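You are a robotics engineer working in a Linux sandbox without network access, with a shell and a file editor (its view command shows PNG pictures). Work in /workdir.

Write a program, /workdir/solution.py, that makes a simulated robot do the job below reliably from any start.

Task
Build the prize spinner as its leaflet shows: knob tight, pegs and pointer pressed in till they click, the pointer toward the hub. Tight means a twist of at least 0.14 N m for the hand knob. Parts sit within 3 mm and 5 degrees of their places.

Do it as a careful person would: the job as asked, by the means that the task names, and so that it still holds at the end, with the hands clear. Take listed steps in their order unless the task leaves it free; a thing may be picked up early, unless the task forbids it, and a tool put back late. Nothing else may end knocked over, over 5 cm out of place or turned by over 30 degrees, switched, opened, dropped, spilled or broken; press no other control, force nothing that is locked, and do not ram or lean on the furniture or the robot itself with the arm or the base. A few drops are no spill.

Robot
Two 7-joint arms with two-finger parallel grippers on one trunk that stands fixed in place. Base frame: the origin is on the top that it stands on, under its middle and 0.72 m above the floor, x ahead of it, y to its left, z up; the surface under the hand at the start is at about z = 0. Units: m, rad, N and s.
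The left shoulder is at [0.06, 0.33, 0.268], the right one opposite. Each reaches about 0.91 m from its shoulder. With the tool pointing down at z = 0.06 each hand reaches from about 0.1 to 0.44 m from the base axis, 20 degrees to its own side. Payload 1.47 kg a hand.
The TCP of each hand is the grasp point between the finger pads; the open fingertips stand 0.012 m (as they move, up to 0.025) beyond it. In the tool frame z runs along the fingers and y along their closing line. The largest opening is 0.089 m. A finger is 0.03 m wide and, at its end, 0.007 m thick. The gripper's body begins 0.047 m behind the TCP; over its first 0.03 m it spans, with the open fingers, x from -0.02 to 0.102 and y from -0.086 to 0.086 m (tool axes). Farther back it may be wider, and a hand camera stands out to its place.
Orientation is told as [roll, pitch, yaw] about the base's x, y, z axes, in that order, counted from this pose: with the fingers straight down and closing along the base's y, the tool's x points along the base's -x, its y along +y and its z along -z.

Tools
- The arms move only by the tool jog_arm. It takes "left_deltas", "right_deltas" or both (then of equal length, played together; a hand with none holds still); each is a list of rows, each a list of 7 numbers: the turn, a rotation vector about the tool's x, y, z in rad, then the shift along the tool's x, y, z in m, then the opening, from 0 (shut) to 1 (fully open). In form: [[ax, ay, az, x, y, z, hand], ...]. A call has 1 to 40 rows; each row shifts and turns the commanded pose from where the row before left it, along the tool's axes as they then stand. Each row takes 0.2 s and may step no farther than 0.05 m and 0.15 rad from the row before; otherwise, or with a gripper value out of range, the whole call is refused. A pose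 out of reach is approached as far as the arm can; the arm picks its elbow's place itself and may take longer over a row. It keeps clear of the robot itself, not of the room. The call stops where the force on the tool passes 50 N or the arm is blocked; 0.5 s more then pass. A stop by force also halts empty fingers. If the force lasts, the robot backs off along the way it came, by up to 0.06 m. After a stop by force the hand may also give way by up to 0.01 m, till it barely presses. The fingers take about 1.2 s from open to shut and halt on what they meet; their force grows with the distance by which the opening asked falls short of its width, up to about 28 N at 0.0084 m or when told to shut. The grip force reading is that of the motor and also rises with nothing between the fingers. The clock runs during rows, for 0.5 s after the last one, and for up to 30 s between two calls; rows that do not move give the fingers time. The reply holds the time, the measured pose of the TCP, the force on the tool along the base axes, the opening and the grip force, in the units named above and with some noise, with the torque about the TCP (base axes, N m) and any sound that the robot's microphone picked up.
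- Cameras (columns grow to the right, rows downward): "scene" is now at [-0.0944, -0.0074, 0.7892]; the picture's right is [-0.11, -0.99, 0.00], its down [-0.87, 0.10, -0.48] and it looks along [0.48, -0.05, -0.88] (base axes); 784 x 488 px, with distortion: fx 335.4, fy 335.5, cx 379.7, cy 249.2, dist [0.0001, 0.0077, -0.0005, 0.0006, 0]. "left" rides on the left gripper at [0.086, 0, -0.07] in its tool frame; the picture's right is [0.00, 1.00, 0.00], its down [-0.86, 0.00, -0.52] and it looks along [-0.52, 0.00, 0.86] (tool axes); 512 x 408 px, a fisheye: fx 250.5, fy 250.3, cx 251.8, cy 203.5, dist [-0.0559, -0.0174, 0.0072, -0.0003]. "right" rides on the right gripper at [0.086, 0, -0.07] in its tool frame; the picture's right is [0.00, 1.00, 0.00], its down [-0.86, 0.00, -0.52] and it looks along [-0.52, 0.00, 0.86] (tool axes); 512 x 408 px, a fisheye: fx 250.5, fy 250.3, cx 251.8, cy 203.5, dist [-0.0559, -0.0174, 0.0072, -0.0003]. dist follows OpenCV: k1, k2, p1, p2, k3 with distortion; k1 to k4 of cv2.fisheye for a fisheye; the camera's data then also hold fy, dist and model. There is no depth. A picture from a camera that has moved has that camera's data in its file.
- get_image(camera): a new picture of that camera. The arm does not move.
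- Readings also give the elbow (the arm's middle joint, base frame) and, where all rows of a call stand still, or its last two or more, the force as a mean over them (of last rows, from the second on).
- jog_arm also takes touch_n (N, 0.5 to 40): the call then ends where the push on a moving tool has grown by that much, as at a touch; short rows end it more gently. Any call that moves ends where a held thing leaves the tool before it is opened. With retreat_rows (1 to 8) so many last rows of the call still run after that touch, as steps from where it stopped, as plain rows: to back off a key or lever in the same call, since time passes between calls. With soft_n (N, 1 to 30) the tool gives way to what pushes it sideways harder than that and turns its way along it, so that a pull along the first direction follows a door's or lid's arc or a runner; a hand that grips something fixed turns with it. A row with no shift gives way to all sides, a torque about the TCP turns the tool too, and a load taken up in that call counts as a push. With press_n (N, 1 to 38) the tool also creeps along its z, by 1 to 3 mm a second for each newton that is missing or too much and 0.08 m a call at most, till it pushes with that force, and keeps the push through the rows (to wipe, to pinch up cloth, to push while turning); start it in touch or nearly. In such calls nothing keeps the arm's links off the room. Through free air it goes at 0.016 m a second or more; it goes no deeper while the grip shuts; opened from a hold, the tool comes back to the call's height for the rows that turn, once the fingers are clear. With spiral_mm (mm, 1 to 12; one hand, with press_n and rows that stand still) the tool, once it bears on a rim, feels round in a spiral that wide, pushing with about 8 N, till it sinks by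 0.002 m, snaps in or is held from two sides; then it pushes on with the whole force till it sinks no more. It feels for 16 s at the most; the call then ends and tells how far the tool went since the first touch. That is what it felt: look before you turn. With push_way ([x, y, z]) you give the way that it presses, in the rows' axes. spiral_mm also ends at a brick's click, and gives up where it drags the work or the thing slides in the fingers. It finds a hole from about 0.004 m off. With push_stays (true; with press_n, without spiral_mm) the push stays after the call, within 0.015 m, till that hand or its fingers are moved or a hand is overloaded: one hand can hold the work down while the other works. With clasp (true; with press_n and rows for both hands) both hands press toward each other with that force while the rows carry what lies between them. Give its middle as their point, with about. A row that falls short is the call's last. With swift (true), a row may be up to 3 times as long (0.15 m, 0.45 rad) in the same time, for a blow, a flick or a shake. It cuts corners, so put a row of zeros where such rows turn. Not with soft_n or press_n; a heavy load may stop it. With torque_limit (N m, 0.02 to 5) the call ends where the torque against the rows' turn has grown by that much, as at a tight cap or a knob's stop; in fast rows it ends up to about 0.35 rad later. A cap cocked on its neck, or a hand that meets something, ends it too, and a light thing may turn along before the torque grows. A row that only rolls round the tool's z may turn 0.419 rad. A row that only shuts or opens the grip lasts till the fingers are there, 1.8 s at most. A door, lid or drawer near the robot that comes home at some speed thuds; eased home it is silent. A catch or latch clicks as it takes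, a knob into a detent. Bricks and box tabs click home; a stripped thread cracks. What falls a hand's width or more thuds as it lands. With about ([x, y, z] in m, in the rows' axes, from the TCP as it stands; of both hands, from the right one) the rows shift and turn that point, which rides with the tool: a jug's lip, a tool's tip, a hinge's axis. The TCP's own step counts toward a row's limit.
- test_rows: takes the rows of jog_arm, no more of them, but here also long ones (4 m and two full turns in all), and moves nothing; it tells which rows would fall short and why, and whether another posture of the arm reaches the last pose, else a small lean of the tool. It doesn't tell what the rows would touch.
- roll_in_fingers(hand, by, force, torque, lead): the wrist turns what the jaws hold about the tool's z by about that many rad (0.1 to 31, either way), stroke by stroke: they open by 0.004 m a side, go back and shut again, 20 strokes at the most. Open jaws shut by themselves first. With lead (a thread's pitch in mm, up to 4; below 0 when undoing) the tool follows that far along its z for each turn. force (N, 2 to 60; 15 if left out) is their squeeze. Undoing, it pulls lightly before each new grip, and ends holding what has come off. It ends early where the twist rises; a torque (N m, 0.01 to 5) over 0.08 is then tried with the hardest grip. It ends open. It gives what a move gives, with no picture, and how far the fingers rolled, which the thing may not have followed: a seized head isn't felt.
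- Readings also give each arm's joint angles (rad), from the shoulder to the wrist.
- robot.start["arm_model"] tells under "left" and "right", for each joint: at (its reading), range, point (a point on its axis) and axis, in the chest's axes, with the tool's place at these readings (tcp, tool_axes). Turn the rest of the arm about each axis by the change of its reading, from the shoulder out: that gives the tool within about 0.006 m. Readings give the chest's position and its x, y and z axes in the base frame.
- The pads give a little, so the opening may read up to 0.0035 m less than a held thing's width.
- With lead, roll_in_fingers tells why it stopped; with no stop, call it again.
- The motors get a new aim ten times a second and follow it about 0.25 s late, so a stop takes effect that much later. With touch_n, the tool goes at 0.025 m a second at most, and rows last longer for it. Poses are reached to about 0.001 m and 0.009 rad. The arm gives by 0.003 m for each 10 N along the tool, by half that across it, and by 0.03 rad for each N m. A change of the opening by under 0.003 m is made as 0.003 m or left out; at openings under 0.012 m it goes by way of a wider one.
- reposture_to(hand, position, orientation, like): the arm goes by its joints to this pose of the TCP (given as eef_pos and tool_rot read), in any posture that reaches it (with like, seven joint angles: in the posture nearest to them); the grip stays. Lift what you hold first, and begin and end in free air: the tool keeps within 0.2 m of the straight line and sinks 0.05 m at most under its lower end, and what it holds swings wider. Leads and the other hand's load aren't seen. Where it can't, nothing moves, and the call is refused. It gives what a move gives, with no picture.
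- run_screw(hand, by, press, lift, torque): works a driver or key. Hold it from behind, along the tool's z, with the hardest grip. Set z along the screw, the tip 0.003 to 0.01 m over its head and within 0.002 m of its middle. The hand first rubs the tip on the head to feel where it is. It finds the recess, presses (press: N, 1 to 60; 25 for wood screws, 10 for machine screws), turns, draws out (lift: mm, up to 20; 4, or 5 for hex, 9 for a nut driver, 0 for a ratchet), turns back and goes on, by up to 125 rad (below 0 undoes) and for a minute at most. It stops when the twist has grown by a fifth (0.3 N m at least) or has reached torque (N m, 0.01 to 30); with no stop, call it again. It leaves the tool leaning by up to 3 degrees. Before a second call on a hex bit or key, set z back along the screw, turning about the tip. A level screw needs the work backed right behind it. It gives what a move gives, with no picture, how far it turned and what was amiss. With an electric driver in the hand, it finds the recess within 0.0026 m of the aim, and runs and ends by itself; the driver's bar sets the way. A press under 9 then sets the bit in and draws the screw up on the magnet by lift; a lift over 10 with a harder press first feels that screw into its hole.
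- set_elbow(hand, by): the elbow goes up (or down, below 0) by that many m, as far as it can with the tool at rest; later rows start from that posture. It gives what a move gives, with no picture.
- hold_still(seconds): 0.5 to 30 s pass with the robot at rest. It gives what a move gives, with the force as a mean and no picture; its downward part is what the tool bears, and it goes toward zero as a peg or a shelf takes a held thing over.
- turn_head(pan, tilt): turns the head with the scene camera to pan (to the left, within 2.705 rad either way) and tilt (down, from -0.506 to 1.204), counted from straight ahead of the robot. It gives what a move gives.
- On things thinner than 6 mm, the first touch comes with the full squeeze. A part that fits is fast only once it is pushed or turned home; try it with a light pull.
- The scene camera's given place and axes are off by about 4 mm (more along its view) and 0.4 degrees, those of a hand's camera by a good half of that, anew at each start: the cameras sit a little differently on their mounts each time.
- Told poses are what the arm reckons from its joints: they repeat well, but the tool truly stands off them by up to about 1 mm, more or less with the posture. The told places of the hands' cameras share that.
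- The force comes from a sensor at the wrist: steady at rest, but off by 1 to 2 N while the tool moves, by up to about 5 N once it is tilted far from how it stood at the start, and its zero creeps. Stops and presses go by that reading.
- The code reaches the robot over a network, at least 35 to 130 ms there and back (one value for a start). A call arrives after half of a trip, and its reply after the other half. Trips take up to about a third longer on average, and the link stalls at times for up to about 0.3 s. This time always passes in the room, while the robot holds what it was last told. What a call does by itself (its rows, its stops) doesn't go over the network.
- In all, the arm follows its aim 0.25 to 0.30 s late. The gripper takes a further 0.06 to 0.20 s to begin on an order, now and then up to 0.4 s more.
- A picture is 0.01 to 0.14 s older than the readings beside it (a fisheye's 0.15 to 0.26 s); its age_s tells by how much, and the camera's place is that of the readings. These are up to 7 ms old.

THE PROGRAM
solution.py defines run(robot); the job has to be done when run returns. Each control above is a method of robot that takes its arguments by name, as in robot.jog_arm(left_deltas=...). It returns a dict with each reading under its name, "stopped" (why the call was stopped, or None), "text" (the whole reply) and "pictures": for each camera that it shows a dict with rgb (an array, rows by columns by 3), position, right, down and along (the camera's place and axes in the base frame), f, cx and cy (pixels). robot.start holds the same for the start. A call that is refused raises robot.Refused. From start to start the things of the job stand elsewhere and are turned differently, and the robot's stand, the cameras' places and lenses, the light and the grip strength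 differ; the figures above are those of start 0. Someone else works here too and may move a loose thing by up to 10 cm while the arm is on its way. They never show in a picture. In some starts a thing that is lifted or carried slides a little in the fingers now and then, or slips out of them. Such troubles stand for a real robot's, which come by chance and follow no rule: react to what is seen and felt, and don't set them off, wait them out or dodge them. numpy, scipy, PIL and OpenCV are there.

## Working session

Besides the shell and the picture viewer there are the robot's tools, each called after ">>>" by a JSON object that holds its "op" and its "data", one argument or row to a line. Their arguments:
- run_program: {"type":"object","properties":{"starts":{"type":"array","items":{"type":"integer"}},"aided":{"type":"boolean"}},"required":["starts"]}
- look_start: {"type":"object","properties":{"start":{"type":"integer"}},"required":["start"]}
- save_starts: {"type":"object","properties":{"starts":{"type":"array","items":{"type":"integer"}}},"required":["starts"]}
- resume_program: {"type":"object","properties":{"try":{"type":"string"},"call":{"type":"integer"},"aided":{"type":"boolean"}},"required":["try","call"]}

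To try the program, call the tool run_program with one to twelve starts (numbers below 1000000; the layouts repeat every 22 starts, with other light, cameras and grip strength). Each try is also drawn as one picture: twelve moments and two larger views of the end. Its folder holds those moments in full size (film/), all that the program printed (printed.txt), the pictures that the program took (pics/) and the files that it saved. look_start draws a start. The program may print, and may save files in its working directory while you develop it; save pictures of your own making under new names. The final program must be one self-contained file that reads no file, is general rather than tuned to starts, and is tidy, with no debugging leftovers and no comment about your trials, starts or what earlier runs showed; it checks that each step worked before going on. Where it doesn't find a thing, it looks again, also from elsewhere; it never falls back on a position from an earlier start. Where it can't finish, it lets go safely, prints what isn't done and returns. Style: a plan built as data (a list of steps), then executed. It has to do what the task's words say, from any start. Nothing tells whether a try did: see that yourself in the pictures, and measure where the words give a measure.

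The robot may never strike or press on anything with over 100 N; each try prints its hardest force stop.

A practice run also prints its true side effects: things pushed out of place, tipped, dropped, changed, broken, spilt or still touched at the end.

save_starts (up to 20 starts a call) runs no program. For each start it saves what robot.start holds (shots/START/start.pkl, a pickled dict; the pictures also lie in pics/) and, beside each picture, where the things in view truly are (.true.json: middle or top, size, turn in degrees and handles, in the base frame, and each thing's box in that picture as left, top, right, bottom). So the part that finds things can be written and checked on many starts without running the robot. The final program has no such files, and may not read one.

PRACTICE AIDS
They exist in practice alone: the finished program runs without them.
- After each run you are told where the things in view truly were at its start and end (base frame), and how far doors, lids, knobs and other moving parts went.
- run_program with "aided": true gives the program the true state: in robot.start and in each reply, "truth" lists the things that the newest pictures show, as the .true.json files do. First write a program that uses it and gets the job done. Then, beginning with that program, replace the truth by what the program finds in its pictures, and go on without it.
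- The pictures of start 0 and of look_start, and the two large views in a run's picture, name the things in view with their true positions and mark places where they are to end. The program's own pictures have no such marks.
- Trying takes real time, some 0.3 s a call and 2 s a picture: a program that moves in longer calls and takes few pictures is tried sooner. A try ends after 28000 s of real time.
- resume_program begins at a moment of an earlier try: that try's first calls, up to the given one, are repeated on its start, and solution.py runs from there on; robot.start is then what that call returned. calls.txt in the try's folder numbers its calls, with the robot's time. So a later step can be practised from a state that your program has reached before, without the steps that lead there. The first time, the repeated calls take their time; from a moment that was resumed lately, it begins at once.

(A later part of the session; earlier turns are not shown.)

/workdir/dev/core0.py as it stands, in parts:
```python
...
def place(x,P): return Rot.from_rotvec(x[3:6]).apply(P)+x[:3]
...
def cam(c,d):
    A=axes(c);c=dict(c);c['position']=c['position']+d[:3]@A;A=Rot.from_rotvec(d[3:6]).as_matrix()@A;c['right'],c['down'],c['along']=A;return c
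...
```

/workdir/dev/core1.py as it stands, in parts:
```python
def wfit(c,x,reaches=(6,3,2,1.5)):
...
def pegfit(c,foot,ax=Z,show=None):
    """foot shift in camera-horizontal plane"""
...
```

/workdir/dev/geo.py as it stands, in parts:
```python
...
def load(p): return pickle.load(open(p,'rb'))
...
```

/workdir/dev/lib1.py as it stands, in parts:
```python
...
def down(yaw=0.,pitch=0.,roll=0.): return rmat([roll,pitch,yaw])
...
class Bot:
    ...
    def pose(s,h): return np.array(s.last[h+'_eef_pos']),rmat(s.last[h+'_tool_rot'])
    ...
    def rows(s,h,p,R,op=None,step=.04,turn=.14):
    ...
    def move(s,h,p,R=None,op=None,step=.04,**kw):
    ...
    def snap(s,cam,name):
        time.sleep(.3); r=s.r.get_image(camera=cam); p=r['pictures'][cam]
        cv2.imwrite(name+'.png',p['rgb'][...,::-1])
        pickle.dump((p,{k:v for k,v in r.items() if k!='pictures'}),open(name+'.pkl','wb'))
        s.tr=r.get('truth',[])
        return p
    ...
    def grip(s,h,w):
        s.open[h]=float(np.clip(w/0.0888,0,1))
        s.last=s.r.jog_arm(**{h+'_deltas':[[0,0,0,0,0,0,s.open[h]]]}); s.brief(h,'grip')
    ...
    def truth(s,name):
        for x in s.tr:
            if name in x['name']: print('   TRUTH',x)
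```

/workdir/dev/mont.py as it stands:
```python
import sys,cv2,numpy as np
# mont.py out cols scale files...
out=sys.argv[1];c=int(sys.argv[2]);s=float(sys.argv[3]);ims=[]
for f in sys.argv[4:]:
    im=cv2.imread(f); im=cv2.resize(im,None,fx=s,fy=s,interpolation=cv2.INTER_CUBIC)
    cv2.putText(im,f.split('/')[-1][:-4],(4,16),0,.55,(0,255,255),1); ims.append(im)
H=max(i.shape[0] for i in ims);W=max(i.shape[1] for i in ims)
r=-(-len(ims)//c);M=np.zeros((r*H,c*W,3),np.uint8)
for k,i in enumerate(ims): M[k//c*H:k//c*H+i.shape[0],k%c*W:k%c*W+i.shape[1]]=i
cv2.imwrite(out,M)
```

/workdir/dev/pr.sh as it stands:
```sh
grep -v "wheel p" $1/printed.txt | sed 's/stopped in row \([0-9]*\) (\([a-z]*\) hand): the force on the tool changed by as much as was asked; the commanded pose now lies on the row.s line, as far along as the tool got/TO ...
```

>>> {"op": "resume_program", "data": {
  "try": "runs/015_start0",
  "call": 198,
  "aided": true
}}

```text
start 0: the program ran to its end; ended at 385 s after 26 calls; force stops 0; side effects: spinner peg4 is still touched; picture: runs/016_start0/film.png
truly, at the start (base frame, m): spinner plinth middle [0.304, -0.084, 0.055], turned -91.0 degrees; axle collar middle [0.233, 0.322, 0.019], turned -91.0 degrees; thrust bearing middle [0.232, 0.247, 0.017], turned -91.0 degrees; thick washer middle [0.366, -0.402, 0.022], turned -91.0 degrees; painted wheel middle [0.405, 0.268, 0.026], turned -91.0 degrees; wheel peg middle [0.222, -0.228, 0.029], turned -1.0 degrees; wheel peg middle [0.222, -0.286, 0.029], turned -1.0 degrees; wheel peg middle [0.221, -0.344, 0.029], turned -1.0 degrees; wheel peg middle [0.221, -0.402, 0.029], turned -1.0 degrees; wheel peg middle [0.282, -0.228, 0.029], turned -1.0 degrees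; wheel peg middle [0.282, -0.286, 0.029], turned -1.0 degrees; wheel peg middle [0.281, -0.344, 0.029], turned -1.0 degrees; wheel peg middle [0.281, -0.402, 0.029], turned -1.0 degrees; hand knob middle [0.367, -0.324, 0.023], turned -1.0 degrees; wheel pointer middle [0.366, -0.244, 0.046], turned -91.0 degrees; spinner board middle [0.344, -0.034, 0.013], turned -91.0 degrees
truly, at the end (base frame, m): spinner plinth middle [0.303, -0.077, 0.056], turned -91.0 degrees; thick washer middle [0.279, -0.076, 0.089], turned -17.0 degrees; painted wheel middle [0.278, -0.077, 0.074], turned -94.0 degrees; wheel peg middle [0.223, -0.228, 0.029], turned -1.0 degrees; wheel peg middle [0.222, -0.286, 0.029], turned -1.0 degrees; wheel peg middle [0.221, -0.344, 0.029], turned -1.0 degrees; wheel peg middle [0.221, -0.402, 0.029], turned -1.0 degrees; wheel peg middle [0.243, -0.149, 0.081], turned 28.0 degrees; wheel peg middle [0.282, -0.287, 0.029], turned -1.0 degrees; wheel peg middle [0.281, -0.345, 0.029], turned -1.0 degrees; hand knob middle [0.278, -0.076, 0.103], turned 127.0 degrees; wheel pointer middle [0.366, -0.244, 0.046], turned -91.0 degrees; spinner board middle [0.344, -0.034, 0.013], turned -91.0 degrees; leaflet middle [0.632, 0.17, 0.133], turned -90.0 degrees; leaflet middle [0.626, -0.291, 0.133], turned -92.0 degrees
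9])] [([0.278, -0.077, 0.073], -93.0, 1)]
grip t 372.3 [0.2436, -0.1468, 0.0965] [-0.014, 0.154, 1.295] F [0.8, 0.5, 0.2] T [-0.07, 0.12, 0.0] w 0.0256 0.0 None []
     [([0.244, -0.149, 0.075], 2, [0.06, 0.09])] [([0.278, -0.077, 0.072], -93.0, 0)]
move right [ 0.2436 -0.1468  0.1465] err [-1.2 -2.9 -1.4] [-0.25  0.37  0.07] None [0.7, 0.3, 0.1] [0.08, -0.71, 0.75, 2.742, 0.4, 1.131, 2.306] []
     [([0.244, -0.149, 0.075], 2, [0.06, 0.09])] [([0.278, -0.077, 0.072], -93.0, 0)]
[ 0.2784 -0.0773  0.0681 -0.0015 -0.0018 -0.053 ] [ 0.2439 -0.1495  0.0681]
move right [ 0.2446 -0.1457  0.0977] err [-2.3 -3.2 -2. ] [-0.52  0.68  0.03] None [0.4, 0.2, 0.4] [0.04, -0.576, 0.86, 2.81, 0.429, 0.93, 2.335] []
grip t 376.4 [0.2424, -0.149, 0.0957] [-0.005, 0.166, 1.297] F [0.2, 0.2, 0.3] T [-0.05, 0.07, 0.02] w 0.0115 28.0 None []
 t 377.1 [0.2425, -0.1492, 0.0967] [-0.005, 0.166, 1.297] F [0.5, 0.3, 0.2] T [-0.07, 0.09, 0.01] w 0.0115 27.6 None []
     [([0.243, -0.149, 0.076], 2, [0.06, 0.091])] [([0.278, -0.077, 0.072], -93.0, 1)]
 t 378.3 [0.2425, -0.1492, 0.0976] [-0.005, 0.166, 1.297] F [0.8, 0.1, 0.0] T [-0.07, 0.13, 0.0] w 0.0115 27.8 None []
     [([0.243, -0.149, 0.076], 2, [0.061, 0.092])] [([0.278, -0.077, 0.073], -93.0, 1)]
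 t 379.4 [0.2427, -0.1491, 0.0982] [-0.003, 0.167, 1.299] F [-0.3, -0.7, -1.2] T [-0.13, 0.11, 0.02] w 0.0115 27.8 None []
     [([0.243, -0.149, 0.077], 2, [0.062, 0.093])] [([0.278, -0.077, 0.073], -93.0, 2)]
 t 380.5 [0.2426, -0.1491, 0.0986] [-0.005, 0.169, 1.295] F [-0.4, -1.9, -1.4] T [-0.15, 0.1, -0.02] w 0.0115 27.8 None []
     [([0.243, -0.149, 0.078], 2, [0.062, 0.093])] [([0.278, -0.077, 0.073], -93.0, 2)]
 t 381.6 [0.2424, -0.149, 0.0991] [-0.005, 0.168, 1.296] F [0.0, -1.3, -3.9] T [-0.14, 0.11, 0.0] w 0.0115 27.8 None []
     [([0.243, -0.149, 0.078], 2, [0.063, 0.094])] [([0.278, -0.077, 0.073], -94.0, 2)]
 t 382.7 [0.2426, -0.149, 0.1006] [-0.005, 0.164, 1.297] F [0.5, 0.3, -5.0] T [-0.04, 0.05, 0.01] w 0.0115 28.0 None []
     [([0.243, -0.149, 0.079], 2, [0.064, 0.094])] [([0.278, -0.076, 0.073], -93.0, 2)]
 t 383.9 [0.2428, -0.1489, 0.1016] [-0.005, 0.162, 1.297] F [1.2, 1.9, -5.5] T [0.0, 0.01, 0.01] w 0.0115 27.8 None []
     [([0.243, -0.149, 0.081], 2, [0.065, 0.096])] [([0.278, -0.076, 0.074], -93.0, 3)]
 t 385.0 [0.2427, -0.149, 0.1018] [-0.005, 0.164, 1.297] F [0.9, 1.7, -5.5] T [-0.02, -0.01, 0.01] w 0.0115 28.0 None []
     [([0.243, -0.149, 0.081], 2, [0.066, 0.096])] [([0.278, -0.077, 0.074], -94.0, 3)]
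```

```bash
cd /workdir && sh dev/pr.sh runs/016_start0
```

```text
 t 369.3 [0.2443, -0.1466, 0.0952] [-0.014, 0.152, 1.297] F [2.7, 5.0, 5.5] T [0.16, 0.0, 0.02] w 0.0115 28.0 None []
     [([0.244, -0.15, 0.072], 5, [0.056, 0.087])] [([0.278, -0.077, 0.073], -93.0, 2)]
 t 370.4 [0.2438, -0.1469, 0.0965] [-0.014, 0.152, 1.295] F [3.3, 6.1, 1.4] T [0.1, -0.02, 0.01] w 0.0115 27.7 None []
     [([0.243, -0.15, 0.073], 5, [0.058, 0.089])] [([0.278, -0.077, 0.073], -93.0, 1)]
grip t 372.3 [0.2436, -0.1468, 0.0965] [-0.014, 0.154, 1.295] F [0.8, 0.5, 0.2] T [-0.07, 0.12, 0.0] w 0.0256 0.0 None []
     [([0.244, -0.149, 0.075], 2, [0.06, 0.09])] [([0.278, -0.077, 0.072], -93.0, 0)]
move right [ 0.2436 -0.1468  0.1465] err [-1.2 -2.9 -1.4] [-0.25  0.37  0.07] None [0.7, 0.3, 0.1] []
     [([0.244, -0.149, 0.075], 2, [0.06, 0.09])] [([0.278, -0.077, 0.072], -93.0, 0)]
[ 0.2784 -0.0773  0.0681 -0.0015 -0.0018 -0.053 ] [ 0.2439 -0.1495  0.0681]
move right [ 0.2446 -0.1457  0.0977] err [-2.3 -3.2 -2. ] [-0.52  0.68  0.03] None [0.4, 0.2, 0.4] []
grip t 376.4 [0.2424, -0.149, 0.0957] [-0.005, 0.166, 1.297] F [0.2, 0.2, 0.3] T [-0.05, 0.07, 0.02] w 0.0115 28.0 None []
 t 377.1 [0.2425, -0.1492, 0.0967] [-0.005, 0.166, 1.297] F [0.5, 0.3, 0.2] T [-0.07, 0.09, 0.01] w 0.0115 27.6 None []
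     [([0.243, -0.149, 0.076], 2, [0.06, 0.091])] [([0.278, -0.077, 0.072], -93.0, 1)]
 t 378.3 [0.2425, -0.1492, 0.0976] [-0.005, 0.166, 1.297] F [0.8, 0.1, 0.0] T [-0.07, 0.13, 0.0] w 0.0115 27.8 None []
     [([0.243, -0.149, 0.076], 2, [0.061, 0.092])] [([0.278, -0.077, 0.073], -93.0, 1)]
 t 379.4 [0.2427, -0.1491, 0.0982] [-0.003, 0.167, 1.299] F [-0.3, -0.7, -1.2] T [-0.13, 0.11, 0.02] w 0.0115 27.8 None []
     [([0.243, -0.149, 0.077], 2, [0.062, 0.093])] [([0.278, -0.077, 0.073], -93.0, 2)]
 t 380.5 [0.2426, -0.1491, 0.0986] [-0.005, 0.169, 1.295] F [-0.4, -1.9, -1.4] T [-0.15, 0.1, -0.02] w 0.0115 27.8 None []
     [([0.243, -0.149, 0.078], 2, [0.062, 0.093])] [([0.278, -0.077, 0.073], -93.0, 2)]
 t 381.6 [0.2424, -0.149, 0.0991] [-0.005, 0.168, 1.296] F [0.0, -1.3, -3.9] T [-0.14, 0.11, 0.0] w 0.0115 27.8 None []
     [([0.243, -0.149, 0.078], 2, [0.063, 0.094])] [([0.278, -0.077, 0.073], -94.0, 2)]
 t 382.7 [0.2426, -0.149, 0.1006] [-0.005, 0.164, 1.297] F [0.5, 0.3, -5.0] T [-0.04, 0.05, 0.01] w 0.0115 28.0 None []
     [([0.243, -0.149, 0.079], 2, [0.064, 0.094])] [([0.278, -0.076, 0.073], -93.0, 2)]
 t 383.9 [0.2428, -0.1489, 0.1016] [-0.005, 0.162, 1.297] F [1.2, 1.9, -5.5] T [0.0, 0.01, 0.01] w 0.0115 27.8 None []
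     [([0.243, -0.149, 0.081], 2, [0.065, 0.096])] [([0.278, -0.076, 0.074], -93.0, 3)]
 t 385.0 [0.2427, -0.149, 0.1018] [-0.005, 0.164, 1.297] F [0.9, 1.7, -5.5] T [-0.02, -0.01, 0.01] w 0.0115 28.0 None []
     [([0.243, -0.149, 0.081], 2, [0.066, 0.096])] [([0.278, -0.077, 0.074], -94.0, 3)]
```

```bash
cd /workdir && cat dev/lib1.py dev/core0.py dev/core1.py > solution.py && cat >> solution.py <<'E'
def run(robot):
    b=Bot(robot); h='right'; b.strict=False
    d=np.r_[np.array([1.3498,0.1687,0.3812])/1e3,np.radians([-0.0213,-0.1495,-0.1574])]
    R=R1=down(1.3,.2); b.cmd[h]=(np.array([.2456,-.1447,.112]),R)
    x=np.array([.278,-.077,.068,0,0,-.045]); a=np.pi/8+5*np.pi/4
    def pegs(): return [(t['tilt'],t['foot_top_z']) for t in b.tr if t['name']=='wheel peg' and t['centre'][2]>.05]
    def go(p,R,step=.04):
        b.last=robot.jog_arm(right_deltas=b.rows(h,p,R,step=step)); b.cmd[h]=(p,R)
    go(b.cmd[h][0]+[0,0,.012],R); p,Rm=b.pose(h); ft=Rm.T@np.array([-.001,-.005,-.041])
    for er,et in [(0,0),(0,1),(0,-1),(1,0),(-1,0),(0,1.6),(0,-1.6),(1.6,0),(-1.6,0),(1,1),(-1,-1),(0,2.2),(0,-2.2),(2.2,0),(-2.2,0),(0,0)]:
        p,Rm=b.pose(h)
        c=cam(b.snap(h,'a'),d); x,m,k=wfit(c,x,(10,6,3,2,1.5)); hole=place(x,np.array([.08*np.cos(a),.08*np.sin(a),0]))
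        foot,xx,_=pegfit(c,p+Rm@ft); ft=Rm.T@(foot-p)
        out=hole-x[:3];out[2]=0;out/=np.linalg.norm(out); tan=np.cross(Z,out)
        R=Rot.from_rotvec(np.cross(Z,out)*.015).as_matrix()@R1
        f=hole+(er*out+et*tan)/1e3
        go(f+[0,0,.002]-R@ft,R); p,Rm=b.pose(h); e0=p+Rm@ft-hole
        go(f+[0,0,-.009]-.0008*np.array([.7,.7,0])-R@ft,R,.0015); p,Rm=b.pose(h); e1=p+Rm@ft-hole; F=b.last['right_ft_force']
        c=cam(b.snap(h,'b'),d); x2,m,k=wfit(c,x,(10,6,3,2,1.5))
        print((er,et),'true off',np.round([e0@out*1e3,e0@tan*1e3],1),'end',np.round([e1@out*1e3,e1@tan*1e3,e1[2]*1e3],1),F,'turn mm',round((x2[5]-x[5])*80,1),pegs(),'pegtilt',round(xx[2],3))
        go(f+[0,0,.002]-R@ft,R,.0015); go(f+[0,0,.015]-R@ft,R); time.sleep(1); x[5]=x2[5]
E
```

```text
(no output)
```

>>> {"op": "resume_program", "data": {
  "try": "runs/011_start0",
  "call": 144,
  "aided": true
}}

```text
start 0: the program ran to its end; ended at 459 s after 97 calls; force stops 0; side effects: spinner peg4 is still touched; picture: runs/017_start0/film.png
truly, at the start (base frame, m): spinner plinth middle [0.304, -0.084, 0.055], turned -91.0 degrees; axle collar middle [0.233, 0.322, 0.019], turned -91.0 degrees; thrust bearing middle [0.232, 0.247, 0.017], turned -91.0 degrees; thick washer middle [0.366, -0.402, 0.022], turned -91.0 degrees; painted wheel middle [0.405, 0.268, 0.026], turned -91.0 degrees; wheel peg middle [0.222, -0.228, 0.029], turned -1.0 degrees; wheel peg middle [0.222, -0.286, 0.029], turned -1.0 degrees; wheel peg middle [0.221, -0.344, 0.029], turned -1.0 degrees; wheel peg middle [0.221, -0.402, 0.029], turned -1.0 degrees; wheel peg middle [0.282, -0.228, 0.029], turned -1.0 degrees; wheel peg middle [0.282, -0.286, 0.029], turned -1.0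 degrees; wheel peg middle [0.281, -0.344, 0.029], turned -1.0 degrees; wheel peg middle [0.281, -0.402, 0.029], turned -1.0 degrees; hand knob middle [0.367, -0.324, 0.023], turned -1.0 degrees; wheel pointer middle [0.366, -0.244, 0.046], turned -91.0 degrees; spinner board middle [0.344, -0.034, 0.013], turned -91.0 degrees
truly, at the end (base frame, m): spinner plinth middle [0.303, -0.078, 0.055], turned -92.0 degrees; thick washer middle [0.278, -0.076, 0.088], turned -15.0 degrees; painted wheel middle [0.278, -0.077, 0.072], turned -92.0 degrees; wheel peg middle [0.223, -0.228, 0.029], turned -1.0 degrees; wheel peg middle [0.222, -0.286, 0.029], turned -1.0 degrees; wheel peg middle [0.221, -0.344, 0.029], turned -1.0 degrees; wheel peg middle [0.221, -0.402, 0.029], turned -1.0 degrees; wheel peg middle [0.244, -0.151, 0.105], turned 29.0 degrees; wheel peg middle [0.282, -0.286, 0.029], turned -1.0 degrees; wheel peg middle [0.281, -0.344, 0.029], turned -1.0 degrees; wheel peg middle [0.281, -0.402, 0.029], turned -1.0 degrees; hand knob middle [0.278, -0.077, 0.102], turned 127.0 degrees; wheel pointer middle [0.366, -0.244, 0.046], turned -91.0 degrees; spinner board middle [0.344, -0.034, 0.013], turned -91.0 degrees; leaflet middle [0.632, 0.17, 0.133], turned -90.0 degrees; leaflet middle [0.626, -0.291, 0.133], turned -92.0 degrees
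(0, 0) true off [-0.3 -0.2] end [-0.6  0.1 -5.6] [-0.2, -0.3, 8.5] turn mm 0.1 [(1, [0.062, 0.092])] pegtilt 0.043
(0, 1) true off [-0.3  0.9] end [-2.4  1.  -4.5] [-0.3, -0.6, 12.5] turn mm -2.3 [(5, [0.065, 0.096])] pegtilt 0.062
(0, -1) true off [ 0.2 -1.2] end [-2.4 -0.5 -3.8] [0.2, 0.4, 13.4] turn mm 5.3 [(10, [0.064, 0.096])] pegtilt -0.038
(1, 0) true off [1.1 0.1] end [-1.   0.2 -3.9] [0.4, -0.2, 13.7] turn mm -1.9 [(9, [0.064, 0.096])] pegtilt -0.082
(-1, 0) true off [-1.2 -0.4] end [-1.2  0.3 -6.2] [0.7, -2.1, 8.6] turn mm -0.2 [(10, [0.062, 0.094])] pegtilt -0.132
(0, 1.6) true off [0.4 1.3] end [-0.9  1.1 -6.4] [0.6, 0.1, 6.0] turn mm -5.2 [(8, [0.062, 0.094])] pegtilt -0.14
(0, -1.6) true off [ 0.3 -1.6] end [-0.8 -1.8 -5. ] [0.1, -1.7, 10.4] turn mm -5.0 [(5, [0.064, 0.096])] pegtilt -0.09
(1.6, 0) true off [ 1.6 -0.3] end [ 1.3 -0.6 -5.6] [0.2, -0.8, 7.5] turn mm -0.0 [(5, [0.064, 0.096])] pegtilt -0.087
(-1.6, 0) true off [-2.  -0.6] end [-2.3  0.  -4.4] [-0.1, -2.2, 12.4] turn mm 2.3 [(9, [0.064, 0.096])] pegtilt -0.088
(1, 1) true off [1.3 0.4] end [ 1.1  0.4 -8.3] [0.6, 0.1, 1.9] turn mm -5.0 [(9, [0.064, 0.097])] pegtilt -0.153
(-1, -1) true off [-1.  -1.1] end [-1.  -1.3 -6. ] [0.0, -1.8, 8.3] turn mm -5.7 [(9, [0.064, 0.096])] pegtilt -0.143
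(0, 2.2) true off [0.1 2. ] end [ 0.3  1.3 -8.5] [0.7, 0.3, 1.2] turn mm 0.3 [(9, [0.064, 0.097])] pegtilt -0.142
(0, -2.2) true off [-0.1 -2.8] end [ 0.5 -2.9 -8.6] [0.4, 0.7, 1.6] turn mm -0.3 [(9, [0.065, 0.097])] pegtilt -0.139
(2.2, 0) true off [ 2.5 -0.7] end [ 2.  -1.6 -8.7] [0.5, 0.5, 1.8] turn mm -4.6 [(9, [0.064, 0.097])] pegtilt -0.137
(-2.2, 0) true off [-2.2 -0.8] end [-2.7 -0.7 -7.5] [1.0, 2.8, 1.8] turn mm -0.0 [(8, [0.065, 0.097])] pegtilt -0.139
(0, 0) true off [-0.1 -0.1] end [ 0.6 -1.2 -8.6] [0.8, 0.3, 0.5] turn mm -3.1 [(5, [0.065, 0.097])] pegtilt -0.087
```

```bash
cd /workdir && sh dev/pr.sh runs/017_start0
```

```text
(0, 0) true off [-0.3 -0.2] end [-0.6  0.1 -5.6] [-0.2, -0.3, 8.5] turn mm 0.1 [(1, [0.062, 0.092])] pegtilt 0.043
(0, 1) true off [-0.3  0.9] end [-2.4  1.  -4.5] [-0.3, -0.6, 12.5] turn mm -2.3 [(5, [0.065, 0.096])] pegtilt 0.062
(0, -1) true off [ 0.2 -1.2] end [-2.4 -0.5 -3.8] [0.2, 0.4, 13.4] turn mm 5.3 [(10, [0.064, 0.096])] pegtilt -0.038
(1, 0) true off [1.1 0.1] end [-1.   0.2 -3.9] [0.4, -0.2, 13.7] turn mm -1.9 [(9, [0.064, 0.096])] pegtilt -0.082
(-1, 0) true off [-1.2 -0.4] end [-1.2  0.3 -6.2] [0.7, -2.1, 8.6] turn mm -0.2 [(10, [0.062, 0.094])] pegtilt -0.132
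(0, 1.6) true off [0.4 1.3] end [-0.9  1.1 -6.4] [0.6, 0.1, 6.0] turn mm -5.2 [(8, [0.062, 0.094])] pegtilt -0.14
(0, -1.6) true off [ 0.3 -1.6] end [-0.8 -1.8 -5. ] [0.1, -1.7, 10.4] turn mm -5.0 [(5, [0.064, 0.096])] pegtilt -0.09
(1.6, 0) true off [ 1.6 -0.3] end [ 1.3 -0.6 -5.6] [0.2, -0.8, 7.5] turn mm -0.0 [(5, [0.064, 0.096])] pegtilt -0.087
(-1.6, 0) true off [-2.  -0.6] end [-2.3  0.  -4.4] [-0.1, -2.2, 12.4] turn mm 2.3 [(9, [0.064, 0.096])] pegtilt -0.088
(1, 1) true off [1.3 0.4] end [ 1.1  0.4 -8.3] [0.6, 0.1, 1.9] turn mm -5.0 [(9, [0.064, 0.097])] pegtilt -0.153
(-1, -1) true off [-1.  -1.1] end [-1.  -1.3 -6. ] [0.0, -1.8, 8.3] turn mm -5.7 [(9, [0.064, 0.096])] pegtilt -0.143
(0, 2.2) true off [0.1 2. ] end [ 0.3  1.3 -8.5] [0.7, 0.3, 1.2] turn mm 0.3 [(9, [0.064, 0.097])] pegtilt -0.142
(0, -2.2) true off [-0.1 -2.8] end [ 0.5 -2.9 -8.6] [0.4, 0.7, 1.6] turn mm -0.3 [(9, [0.065, 0.097])] pegtilt -0.139
(2.2, 0) true off [ 2.5 -0.7] end [ 2.  -1.6 -8.7] [0.5, 0.5, 1.8] turn mm -4.6 [(9, [0.064, 0.097])] pegtilt -0.137
(-2.2, 0) true off [-2.2 -0.8] end [-2.7 -0.7 -7.5] [1.0, 2.8, 1.8] turn mm -0.0 [(8, [0.065, 0.097])] pegtilt -0.139
(0, 0) true off [-0.1 -0.1] end [ 0.6 -1.2 -8.6] [0.8, 0.3, 0.5] turn mm -3.1 [(5, [0.065, 0.097])] pegtilt -0.087
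```

```bash
cd /workdir && cat dev/lib1.py dev/core0.py dev/core1.py > solution.py && cat >> solution.py <<'E'
def run(robot):
    b=Bot(robot); h='right'; b.strict=False
    p,R=b.cmd[h]
    b.move(h,p+[0,0,.05],R)
    b.move(h,p+[0,0,.05],down(2.3));b.move(h,p+[0,0,.05],down(np.pi))
    b.move(h,[.39,-.08,.15],down(np.pi),op=1);b.snap(h,'sock0')
    b.move(h,[.37,-.08,.125],down(np.pi));b.snap(h,'sock1')
    b.move(h,[.39,-.08,.15],down(np.pi/2+.3));b.snap(h,'sock2')
    b.move(h,[.37,-.244,.15],down(np.pi/2+.3));b.snap(h,'ptr0')
    b.move(h,[.37,-.244,.115],down(np.pi/2));b.snap(h,'ptr1')
    b.move(h,[.37,-.244,.13],down(np.pi));b.snap(h,'ptr2')
    b.move(h,[.32,-.244,.13],down(np.pi));b.snap(h,'ptr3')
    R=down(np.pi-.017)
    b.move(h,[.3725,-.244,.13],R,op=.45)
    b.move(h,[.3725,-.244,.085],R);b.snap(h,'ptr4');b.grip(h,0);b.snap(h,'ptr5')
    b.move(h,[.3725,-.244,.11],R,step=.005);b.snap(h,'ptr6');b.truth('pointer')
    b.move(h,[.3725,-.244,.17],R);b.snap(h,'ptr7');b.truth('pointer')
    b.move(h,[.391,-.081,.17],R);b.snap(h,'ptr8');b.snap('left','ptr9')
    b.move(h,[.391,-.081,.115],R);b.snap(h,'ptr10');b.snap('left','ptr11');b.truth('pointer')
E
```

```text
(no output)
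```

>>> {"op": "resume_program", "data": {
  "try": "runs/011_start0",
  "call": 126,
  "aided": true
}}

```text
start 0: the program ran to its end; ended at 350 s after 32 calls; force stops 0; side effects: spinner pointer is still touched; picture: runs/018_start0/film.png
truly, at the start (base frame, m): spinner plinth middle [0.304, -0.084, 0.055], turned -91.0 degrees; axle collar middle [0.233, 0.322, 0.019], turned -91.0 degrees; thrust bearing middle [0.232, 0.247, 0.017], turned -91.0 degrees; thick washer middle [0.366, -0.402, 0.022], turned -91.0 degrees; painted wheel middle [0.405, 0.268, 0.026], turned -91.0 degrees; wheel peg middle [0.222, -0.228, 0.029], turned -1.0 degrees; wheel peg middle [0.222, -0.286, 0.029], turned -1.0 degrees; wheel peg middle [0.221, -0.344, 0.029], turned -1.0 degrees; wheel peg middle [0.221, -0.402, 0.029], turned -1.0 degrees; wheel peg middle [0.282, -0.228, 0.029], turned -1.0 degrees; wheel peg middle [0.282, -0.286, 0.029], turned -1.0 degrees; wheel peg middle [0.281, -0.344, 0.029], turned -1.0 degrees; wheel peg middle [0.281, -0.402, 0.029], turned -1.0 degrees; hand knob middle [0.367, -0.324, 0.023], turned -1.0 degrees; wheel pointer middle [0.366, -0.244, 0.046], turned -91.0 degrees; spinner board middle [0.344, -0.034, 0.013], turned -91.0 degrees
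truly, at the end (base frame, m): spinner plinth middle [0.303, -0.078, 0.055], turned -92.0 degrees; thick washer middle [0.278, -0.077, 0.088], turned -16.0 degrees; painted wheel middle [0.278, -0.077, 0.072], turned -93.0 degrees; wheel peg middle [0.223, -0.228, 0.029], turned -1.0 degrees; wheel peg middle [0.222, -0.286, 0.029], turned -1.0 degrees; wheel peg middle [0.221, -0.344, 0.029], turned -1.0 degrees; wheel peg middle [0.221, -0.402, 0.029], turned -1.0 degrees; wheel peg middle [0.283, -0.229, 0.029], turned -1.0 degrees; wheel peg middle [0.282, -0.287, 0.029], turned -1.0 degrees; wheel peg middle [0.281, -0.345, 0.029], turned -1.0 degrees; wheel peg middle [0.281, -0.403, 0.029], turned -1.0 degrees; hand knob middle [0.278, -0.077, 0.102], turned 127.0 degrees; wheel pointer middle [0.384, -0.081, 0.076], turned -90.0 degrees; spinner board middle [0.344, -0.034, 0.013], turned -91.0 degrees; leaflet middle [0.626, -0.291, 0.133], turned -92.0 degrees; leaflet middle [0.632, 0.17, 0.133], turned -90.0 degrees
0.15] err [-0.5  0.9  0. ] [-0.   -0.23 -0.32] None [0.3, 0.1, 0.4] [0.25, -0.087, 0.4, 2.37, 0.042, 0.85, 0.625] []
move right [ 0.37  -0.08   0.125] err [0.  0.8 1.2] [-0.   -0.23 -0.32] None [0.2, 0.3, 0.2] [0.265, -0.093, 0.415, 2.454, 0.049, 0.77, 0.649] []
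move right [ 0.39 -0.08  0.15] err [-0.3  0.6  0.7] [-0.17 -0.23 -0.33] None [0.4, 0.1, -0.1] [0.185, -0.089, 0.463, 2.37, 0.047, 0.85, 1.89] []
move right [ 0.37  -0.244  0.15 ] err [0.3 0.3 0.8] [-0.1  -0.27 -0.1 ] None [0.3, 0.5, -0.2] [0.068, -0.412, 0.206, 2.672, 0.103, 0.874, 1.463] []
move right [ 0.37  -0.244  0.115] err [0.7 0.4 0.6] [-0.11  0.23  0.13] None [0.2, 0.1, 0.4] [0.012, -0.326, 0.271, 2.714, 0.124, 0.75, 1.747] []
move right [ 0.37  -0.244  0.13 ] err [ 0.2  0.  -0.1] [-0.17 -0.29  0.09] None [0.2, 0.4, -0.2] [0.25, -0.36, 0.024, 2.705, 0.005, 0.791, 0.267] []
move right [ 0.32  -0.244  0.13 ] err [ 0.3  0.4 -0.6] [-0.23 -0.4  -0.03] None [-0.1, -0.2, 0.4] [0.276, -0.562, 0.052, 2.854, 0.03, 0.843, 0.302] []
move right [ 0.3725 -0.244   0.13  ] err [ 0.2  0.3 -0.3] [-0.11  0.17 -0.15] None [0.1, 0.4, -0.2] [0.241, -0.344, 0.03, 2.691, 0.012, 0.799, 0.278] []
move right [ 0.3725 -0.244   0.085 ] err [ 0.9  0.2 -0.3] [-0.17  0.12 -0.03] None [0.2, 0.2, 0.3] [0.237, -0.22, 0.033, 2.74, 0.009, 0.623, 0.281] []
grip t 342.0 [0.3732, -0.2439, 0.0848] [0.002, -0.002, 3.124] F [0.0, 0.0, 0.5] T [-0.01, 0.01, 0.01] w 0.0221 27.6 None []
move right [ 0.3725 -0.244   0.11  ] err [ 0.2 -0.3 -0.2] [-0.11  0.   -0.15] None [0.1, 0.0, 0.1] [0.237, -0.295, 0.033, 2.719, 0.012, 0.719, 0.279] []
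   TRUTH {'name': 'wheel pointer', 'centre': [0.365, -0.244, 0.071], 'size': [0.022, 0.037, 0.064], 'yaw': -91.0, 'tilt': 1, 'foot_top_z': [0.039, 0.103]}
move right [ 0.3725 -0.244   0.17  ] err [-0.3 -0.4 -0.1] [-0.11  0.12 -0.03] None [0.6, -0.2, -0.4] [0.236, -0.429, 0.031, 2.63, 0.014, 0.941, 0.276] []
   TRUTH {'name': 'wheel pointer', 'centre': [0.365, -0.244, 0.131], 'size': [0.022, 0.037, 0.064], 'yaw': -91.0, 'tilt': 1, 'foot_top_z': [0.099, 0.163]}
move right [ 0.391 -0.081  0.17 ] err [ 0.1  1.2 -0.5] [-0.17  0.   -0.03] None [0.3, 0.0, 0.1] [0.365, -0.112, 0.279, 2.335, 0.037, 0.915, 0.637] []
move right [ 0.391 -0.081  0.115] err [ 0.4  0.7 -0.4] [-0.11  0.   -0.03] None [0.2, 0.4, 0.4] [0.361, -0.007, 0.284, 2.405, 0.0, 0.745, 0.663] []
   TRUTH {'name': 'wheel pointer', 'centre': [0.384, -0.081, 0.076], 'size': [0.022, 0.037, 0.064], 'yaw': -90.0, 'tilt': 1, 'foot_top_z': [0.044, 0.108]}
```

```bash
cd /workdir && sh dev/pr.sh runs/018_start0 200; python dev/mont.py v/a.png 4 .9 runs/018_start0/{sock0,sock1,sock2,ptr0,ptr1,ptr2,ptr3,ptr4,ptr6,ptr8,ptr10,ptr11}.png
```

```text
move right [ 0.2779 -0.0766  0.1764] err [-0.4 -0.2  0.4] [ 0.04 -0.11  0.11] None [0.2, -0.2, -0.1] []
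move right [ 0.2779 -0.0766  0.1764] err [ 0.1  0.1 -0.1] [-0.17 -0.15 -0.17] None [0.5, -0.1, 0.2] []
move right [ 0.2779 -0.0766  0.1764] err [ 0.2 -0.7 -0.1] [-0.   -0.17 -0.03] None [0.1, -0.1, 0.1] []
move right [ 0.39 -0.08  0.15] err [-0.5  0.9  0. ] [-0.   -0.23 -0.32] None [0.3, 0.1, 0.4] []
move right [ 0.37  -0.08   0.125] err [0.  0.8 1.2] [-0.   -0.23 -0.32] None [0.2, 0.3, 0.2] []
move right [ 0.39 -0.08  0.15] err [-0.3  0.6  0.7] [-0.17 -0.23 -0.33] None [0.4, 0.1, -0.1] []
move right [ 0.37  -0.244  0.15 ] err [0.3 0.3 0.8] [-0.1  -0.27 -0.1 ] None [0.3, 0.5, -0.2] []
move right [ 0.37  -0.244  0.115] err [0.7 0.4 0.6] [-0.11  0.23  0.13] None [0.2, 0.1, 0.4] []
move right [ 0.37  -0.244  0.13 ] err [ 0.2  0.  -0.1] [-0.17 -0.29  0.09] None [0.2, 0.4, -0.2] []
move right [ 0.32  -0.244  0.13 ] err [ 0.3  0.4 -0.6] [-0.23 -0.4  -0.03] None [-0.1, -0.2, 0.4] []
move right [ 0.3725 -0.244   0.13  ] err [ 0.2  0.3 -0.3] [-0.11  0.17 -0.15] None [0.1, 0.4, -0.2] []
move right [ 0.3725 -0.244   0.085 ] err [ 0.9  0.2 -0.3] [-0.17  0.12 -0.03] None [0.2, 0.2, 0.3] []
grip t 342.0 [0.3732, -0.2439, 0.0848] [0.002, -0.002, 3.124] F [0.0, 0.0, 0.5] T [-0.01, 0.01, 0.01] w 0.0221 27.6 None []
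move right [ 0.3725 -0.244   0.11  ] err [ 0.2 -0.3 -0.2] [-0.11  0.   -0.15] None [0.1, 0.0, 0.1] []
move right [ 0.3725 -0.244   0.17  ] err [-0.3 -0.4 -0.1] [-0.11  0.12 -0.03] None [0.6, -0.2, -0.4] []
move right [ 0.391 -0.081  0.17 ] err [ 0.1  1.2 -0.5] [-0.17  0.   -0.03] None [0.3, 0.0, 0.1] []
move right [ 0.391 -0.081  0.115] err [ 0.4  0.7 -0.4] [-0.11  0.   -0.03] None [0.2, 0.4, 0.4] []
```

View /workdir/v/a.png

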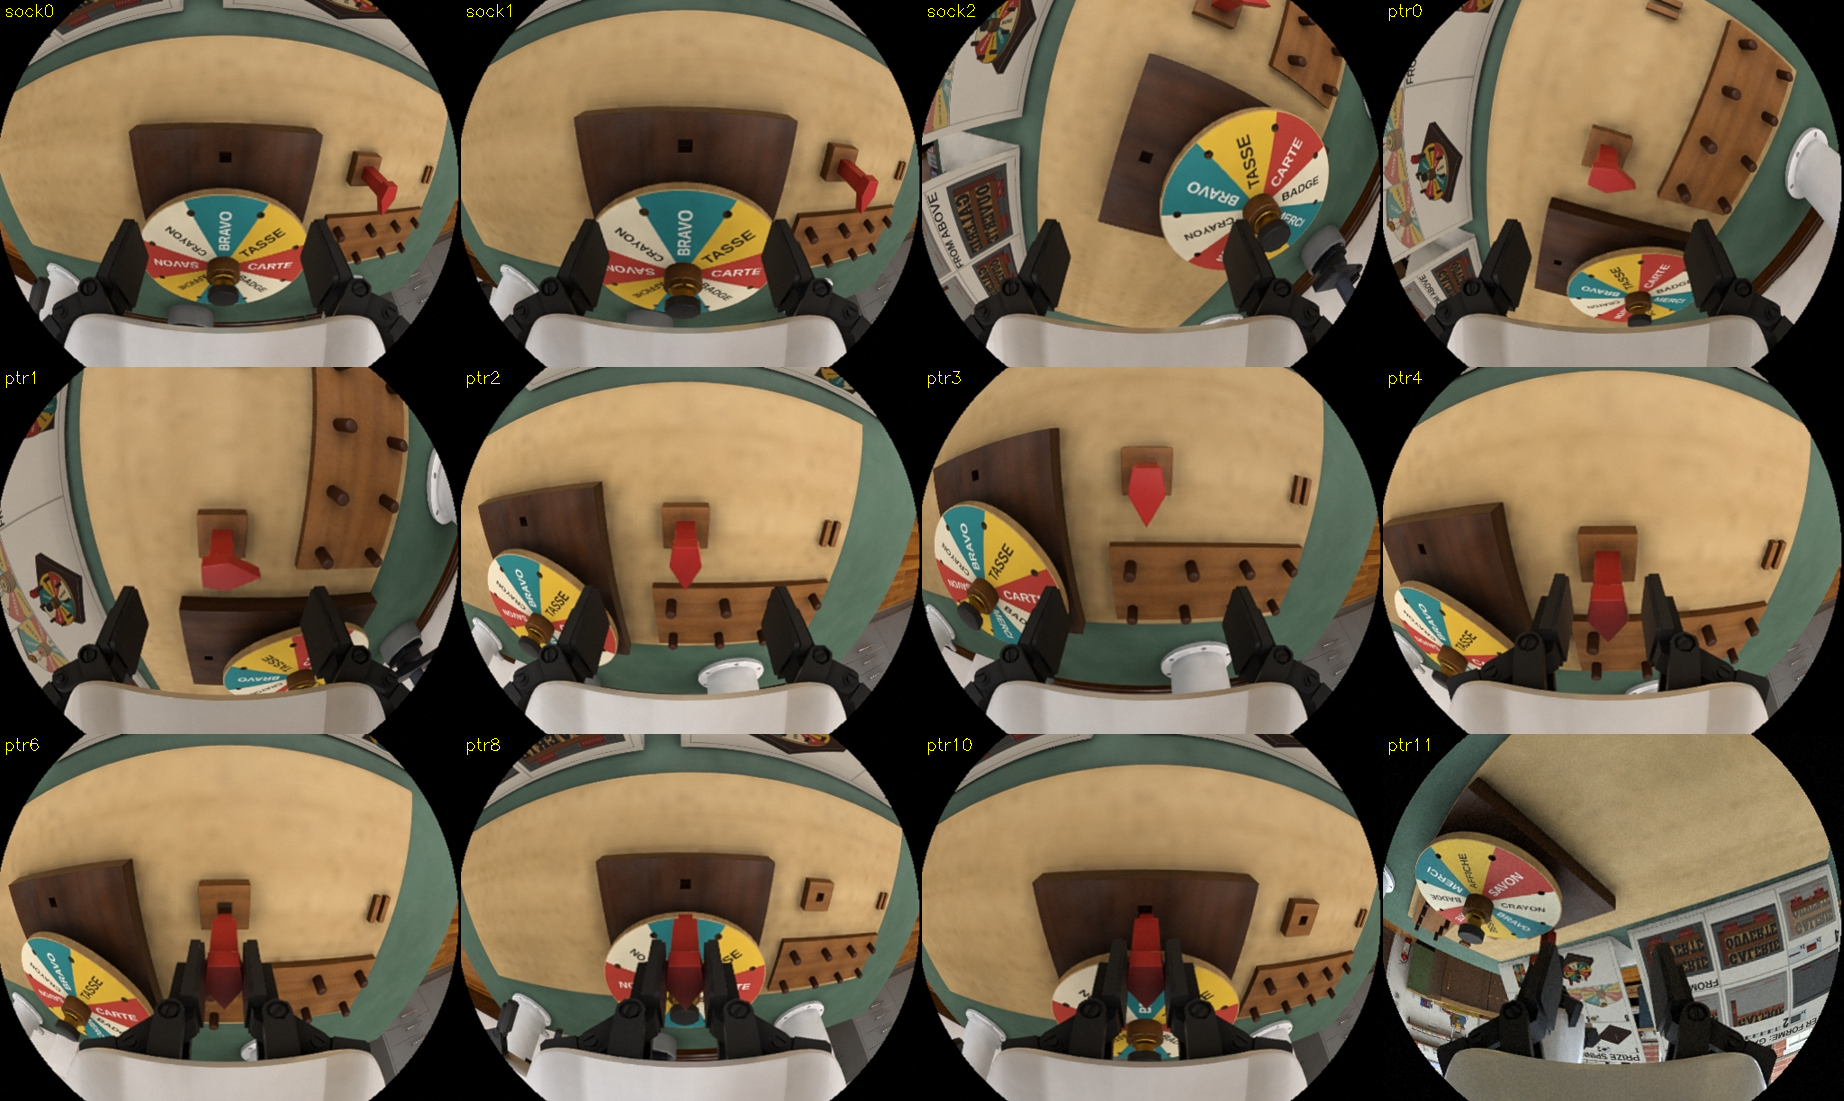

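```bash
cd /workdir && python - <<'E'
import pickle,json,glob,numpy as np
np.set_printoptions(precision=3,suppress=True,linewidth=220)
for s in range(0,24):
    S=pickle.load(open(f'shots/{s}/start.pkl','rb'))
    T=json.load(open(glob.glob(f'shots/{s}/**/*scene*.true.json',recursive=True)[0]))
    T=T if isinstance(T,list) else T.get('things',T)
    L=[(t['centre'][:2],t['size'][:2],t['yaw']) for t in T if 'leaf' in t['name']]
    B=[(t['centre'][:2],t['yaw']) for t in T if 'board' in t['name']]
    print(s,np.array(S['left_eef_pos']),np.array(S['right_eef_pos']),S['left_tool_rot'][2],S['right_tool_rot'][2],S['left_joint angles'][6],S['right_joint angles'][6],B,L)
print([k for k in S])
E
```

```text
0 [ 0.459 -0.059  0.257] [ 0.396 -0.504  0.284] 0.0 0.0 -2.327 2.475 [([0.344, -0.034], -91.0)] []
1 [ 0.39  -0.041  0.305] [ 0.394 -0.497  0.358] 0.0 0.0 -2.293 2.468 [([0.337, -0.024], -91.0)] []
2 [ 0.462 -0.028  0.276] [ 0.392 -0.434  0.324] 0.0 0.0 -2.395 2.546 [([0.364, -0.042], -90.0)] []
3 [ 0.391 -0.022  0.36 ] [ 0.382 -0.515  0.327] 0.0 0.003 -2.325 2.429 [([0.339, -0.023], -91.0)] []
4 [ 0.462 -0.026  0.301] [ 0.39  -0.52   0.355] 0.0 -0.003 -2.389 2.48 [([0.362, -0.035], -90.0)] []
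5 [ 0.385 -0.074  0.322] [ 0.405 -0.43   0.291] 0.0 0.0 -2.243 2.56 [([0.34, -0.022], -88.0)] []
6 [ 0.388 -0.053  0.329] [ 0.409 -0.493  0.278] 0.0 0.0 -2.272 2.48 [([0.357, -0.044], -90.0)] []
7 [ 0.463 -0.018  0.353] [ 0.396 -0.456  0.309] 0.0 0.0 -2.403 2.536 [([0.346, -0.024], -92.0)] []
8 [ 0.462 -0.025  0.322] [ 0.354 -0.375  0.333] 0.0 0.0 -2.389 2.632 [([0.35, -0.034], -90.0)] []
9 [ 0.39  -0.041  0.326] [ 0.335 -0.506  0.365] 0.0 0.002 -2.292 2.395 [([0.354, -0.032], -90.0)] []
10 [ 0.386 -0.066  0.311] [ 0.351 -0.403  0.339] 0.0 0.0 -2.251 2.592 [([0.358, -0.042], -91.0)] []
11 [ 0.457 -0.075  0.236] [ 0.413 -0.49   0.282] 0.0 0.0 -2.299 2.496 [([0.346, -0.026], -87.0)] []
12 [ 0.463 -0.007  0.331] [ 0.358 -0.525  0.268] 0.0 0.002 -2.424 2.424 [] [([0.632, 0.17], [0.42, 0.193], -90.0)]
13 [ 0.463 -0.011  0.348] [ 0.393 -0.506  0.273] -0.002 0.0 -2.419 2.464 [] [([0.632, 0.17], [0.42, 0.193], -90.0)]
14 [ 0.388 -0.05   0.336] [ 0.412 -0.447  0.289] 0.0 0.002 -2.279 2.553 [([0.353, -0.035], -90.0)] []
15 [ 0.461 -0.035  0.236] [ 0.385 -0.513  0.336] 0.0 0.0 -2.36 2.447 [([0.342, -0.038], -91.0)] []
16 [ 0.318 -0.039  0.366] [ 0.372 -0.49   0.351] 0.0 0.003 -2.204 2.468 [([0.342, -0.025], -91.0)] []
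17 [ 0.387 -0.064  0.314] [ 0.334 -0.508  0.366] 0.002 0.0 -2.253 2.393 [([0.353, -0.03], -91.0)] []
18 [ 0.462 -0.032  0.273] [ 0.445 -0.461  0.307] 0.0 0.0 -2.372 2.595 [([0.339, -0.028], -89.0)] []
19 [ 0.458 -0.066  0.236] [ 0.427 -0.498  0.362] 0.0 0.0 -2.33 2.517 [([0.349, -0.029], -91.0)] []
20 [ 0.462 -0.029  0.263] [ 0.39  -0.509  0.285] 0.0 0.0 -2.381 2.452 [([0.351, -0.04], -90.0)] []
21 [ 0.52  -0.01   0.277] [ 0.41  -0.49   0.309] 0.0 0.002 -2.421 2.501 [] [([0.632, 0.17], [0.42, 0.193], -90.0)]
22 [ 0.462 -0.033  0.236] [ 0.342 -0.499  0.276] 0.0 0.0 -2.382 2.405 [([0.344, -0.034], -91.0)] []
23 [ 0.454 -0.092  0.295] [ 0.369 -0.523  0.344] 0.0 0.0 -2.299 2.433 [([0.337, -0.024], -91.0)] []
['stopped', 'text', 't', 'left_eef_pos', 'left_tool_rot', 'left_ft_force', 'left_wrist_torque', 'left_width', 'left_grip_force', 'left_joint angles', 'left_elbow', 'right_eef_pos', 'right_tool_rot', 'right_ft_force', 'right_wrist_torque', 'right_width', 'right_grip_force', 'right_joint angles', 'right_elbow', 'chest position', 'chest axes', 'head pan, tilt', 'pictures', 'arm_model']
```

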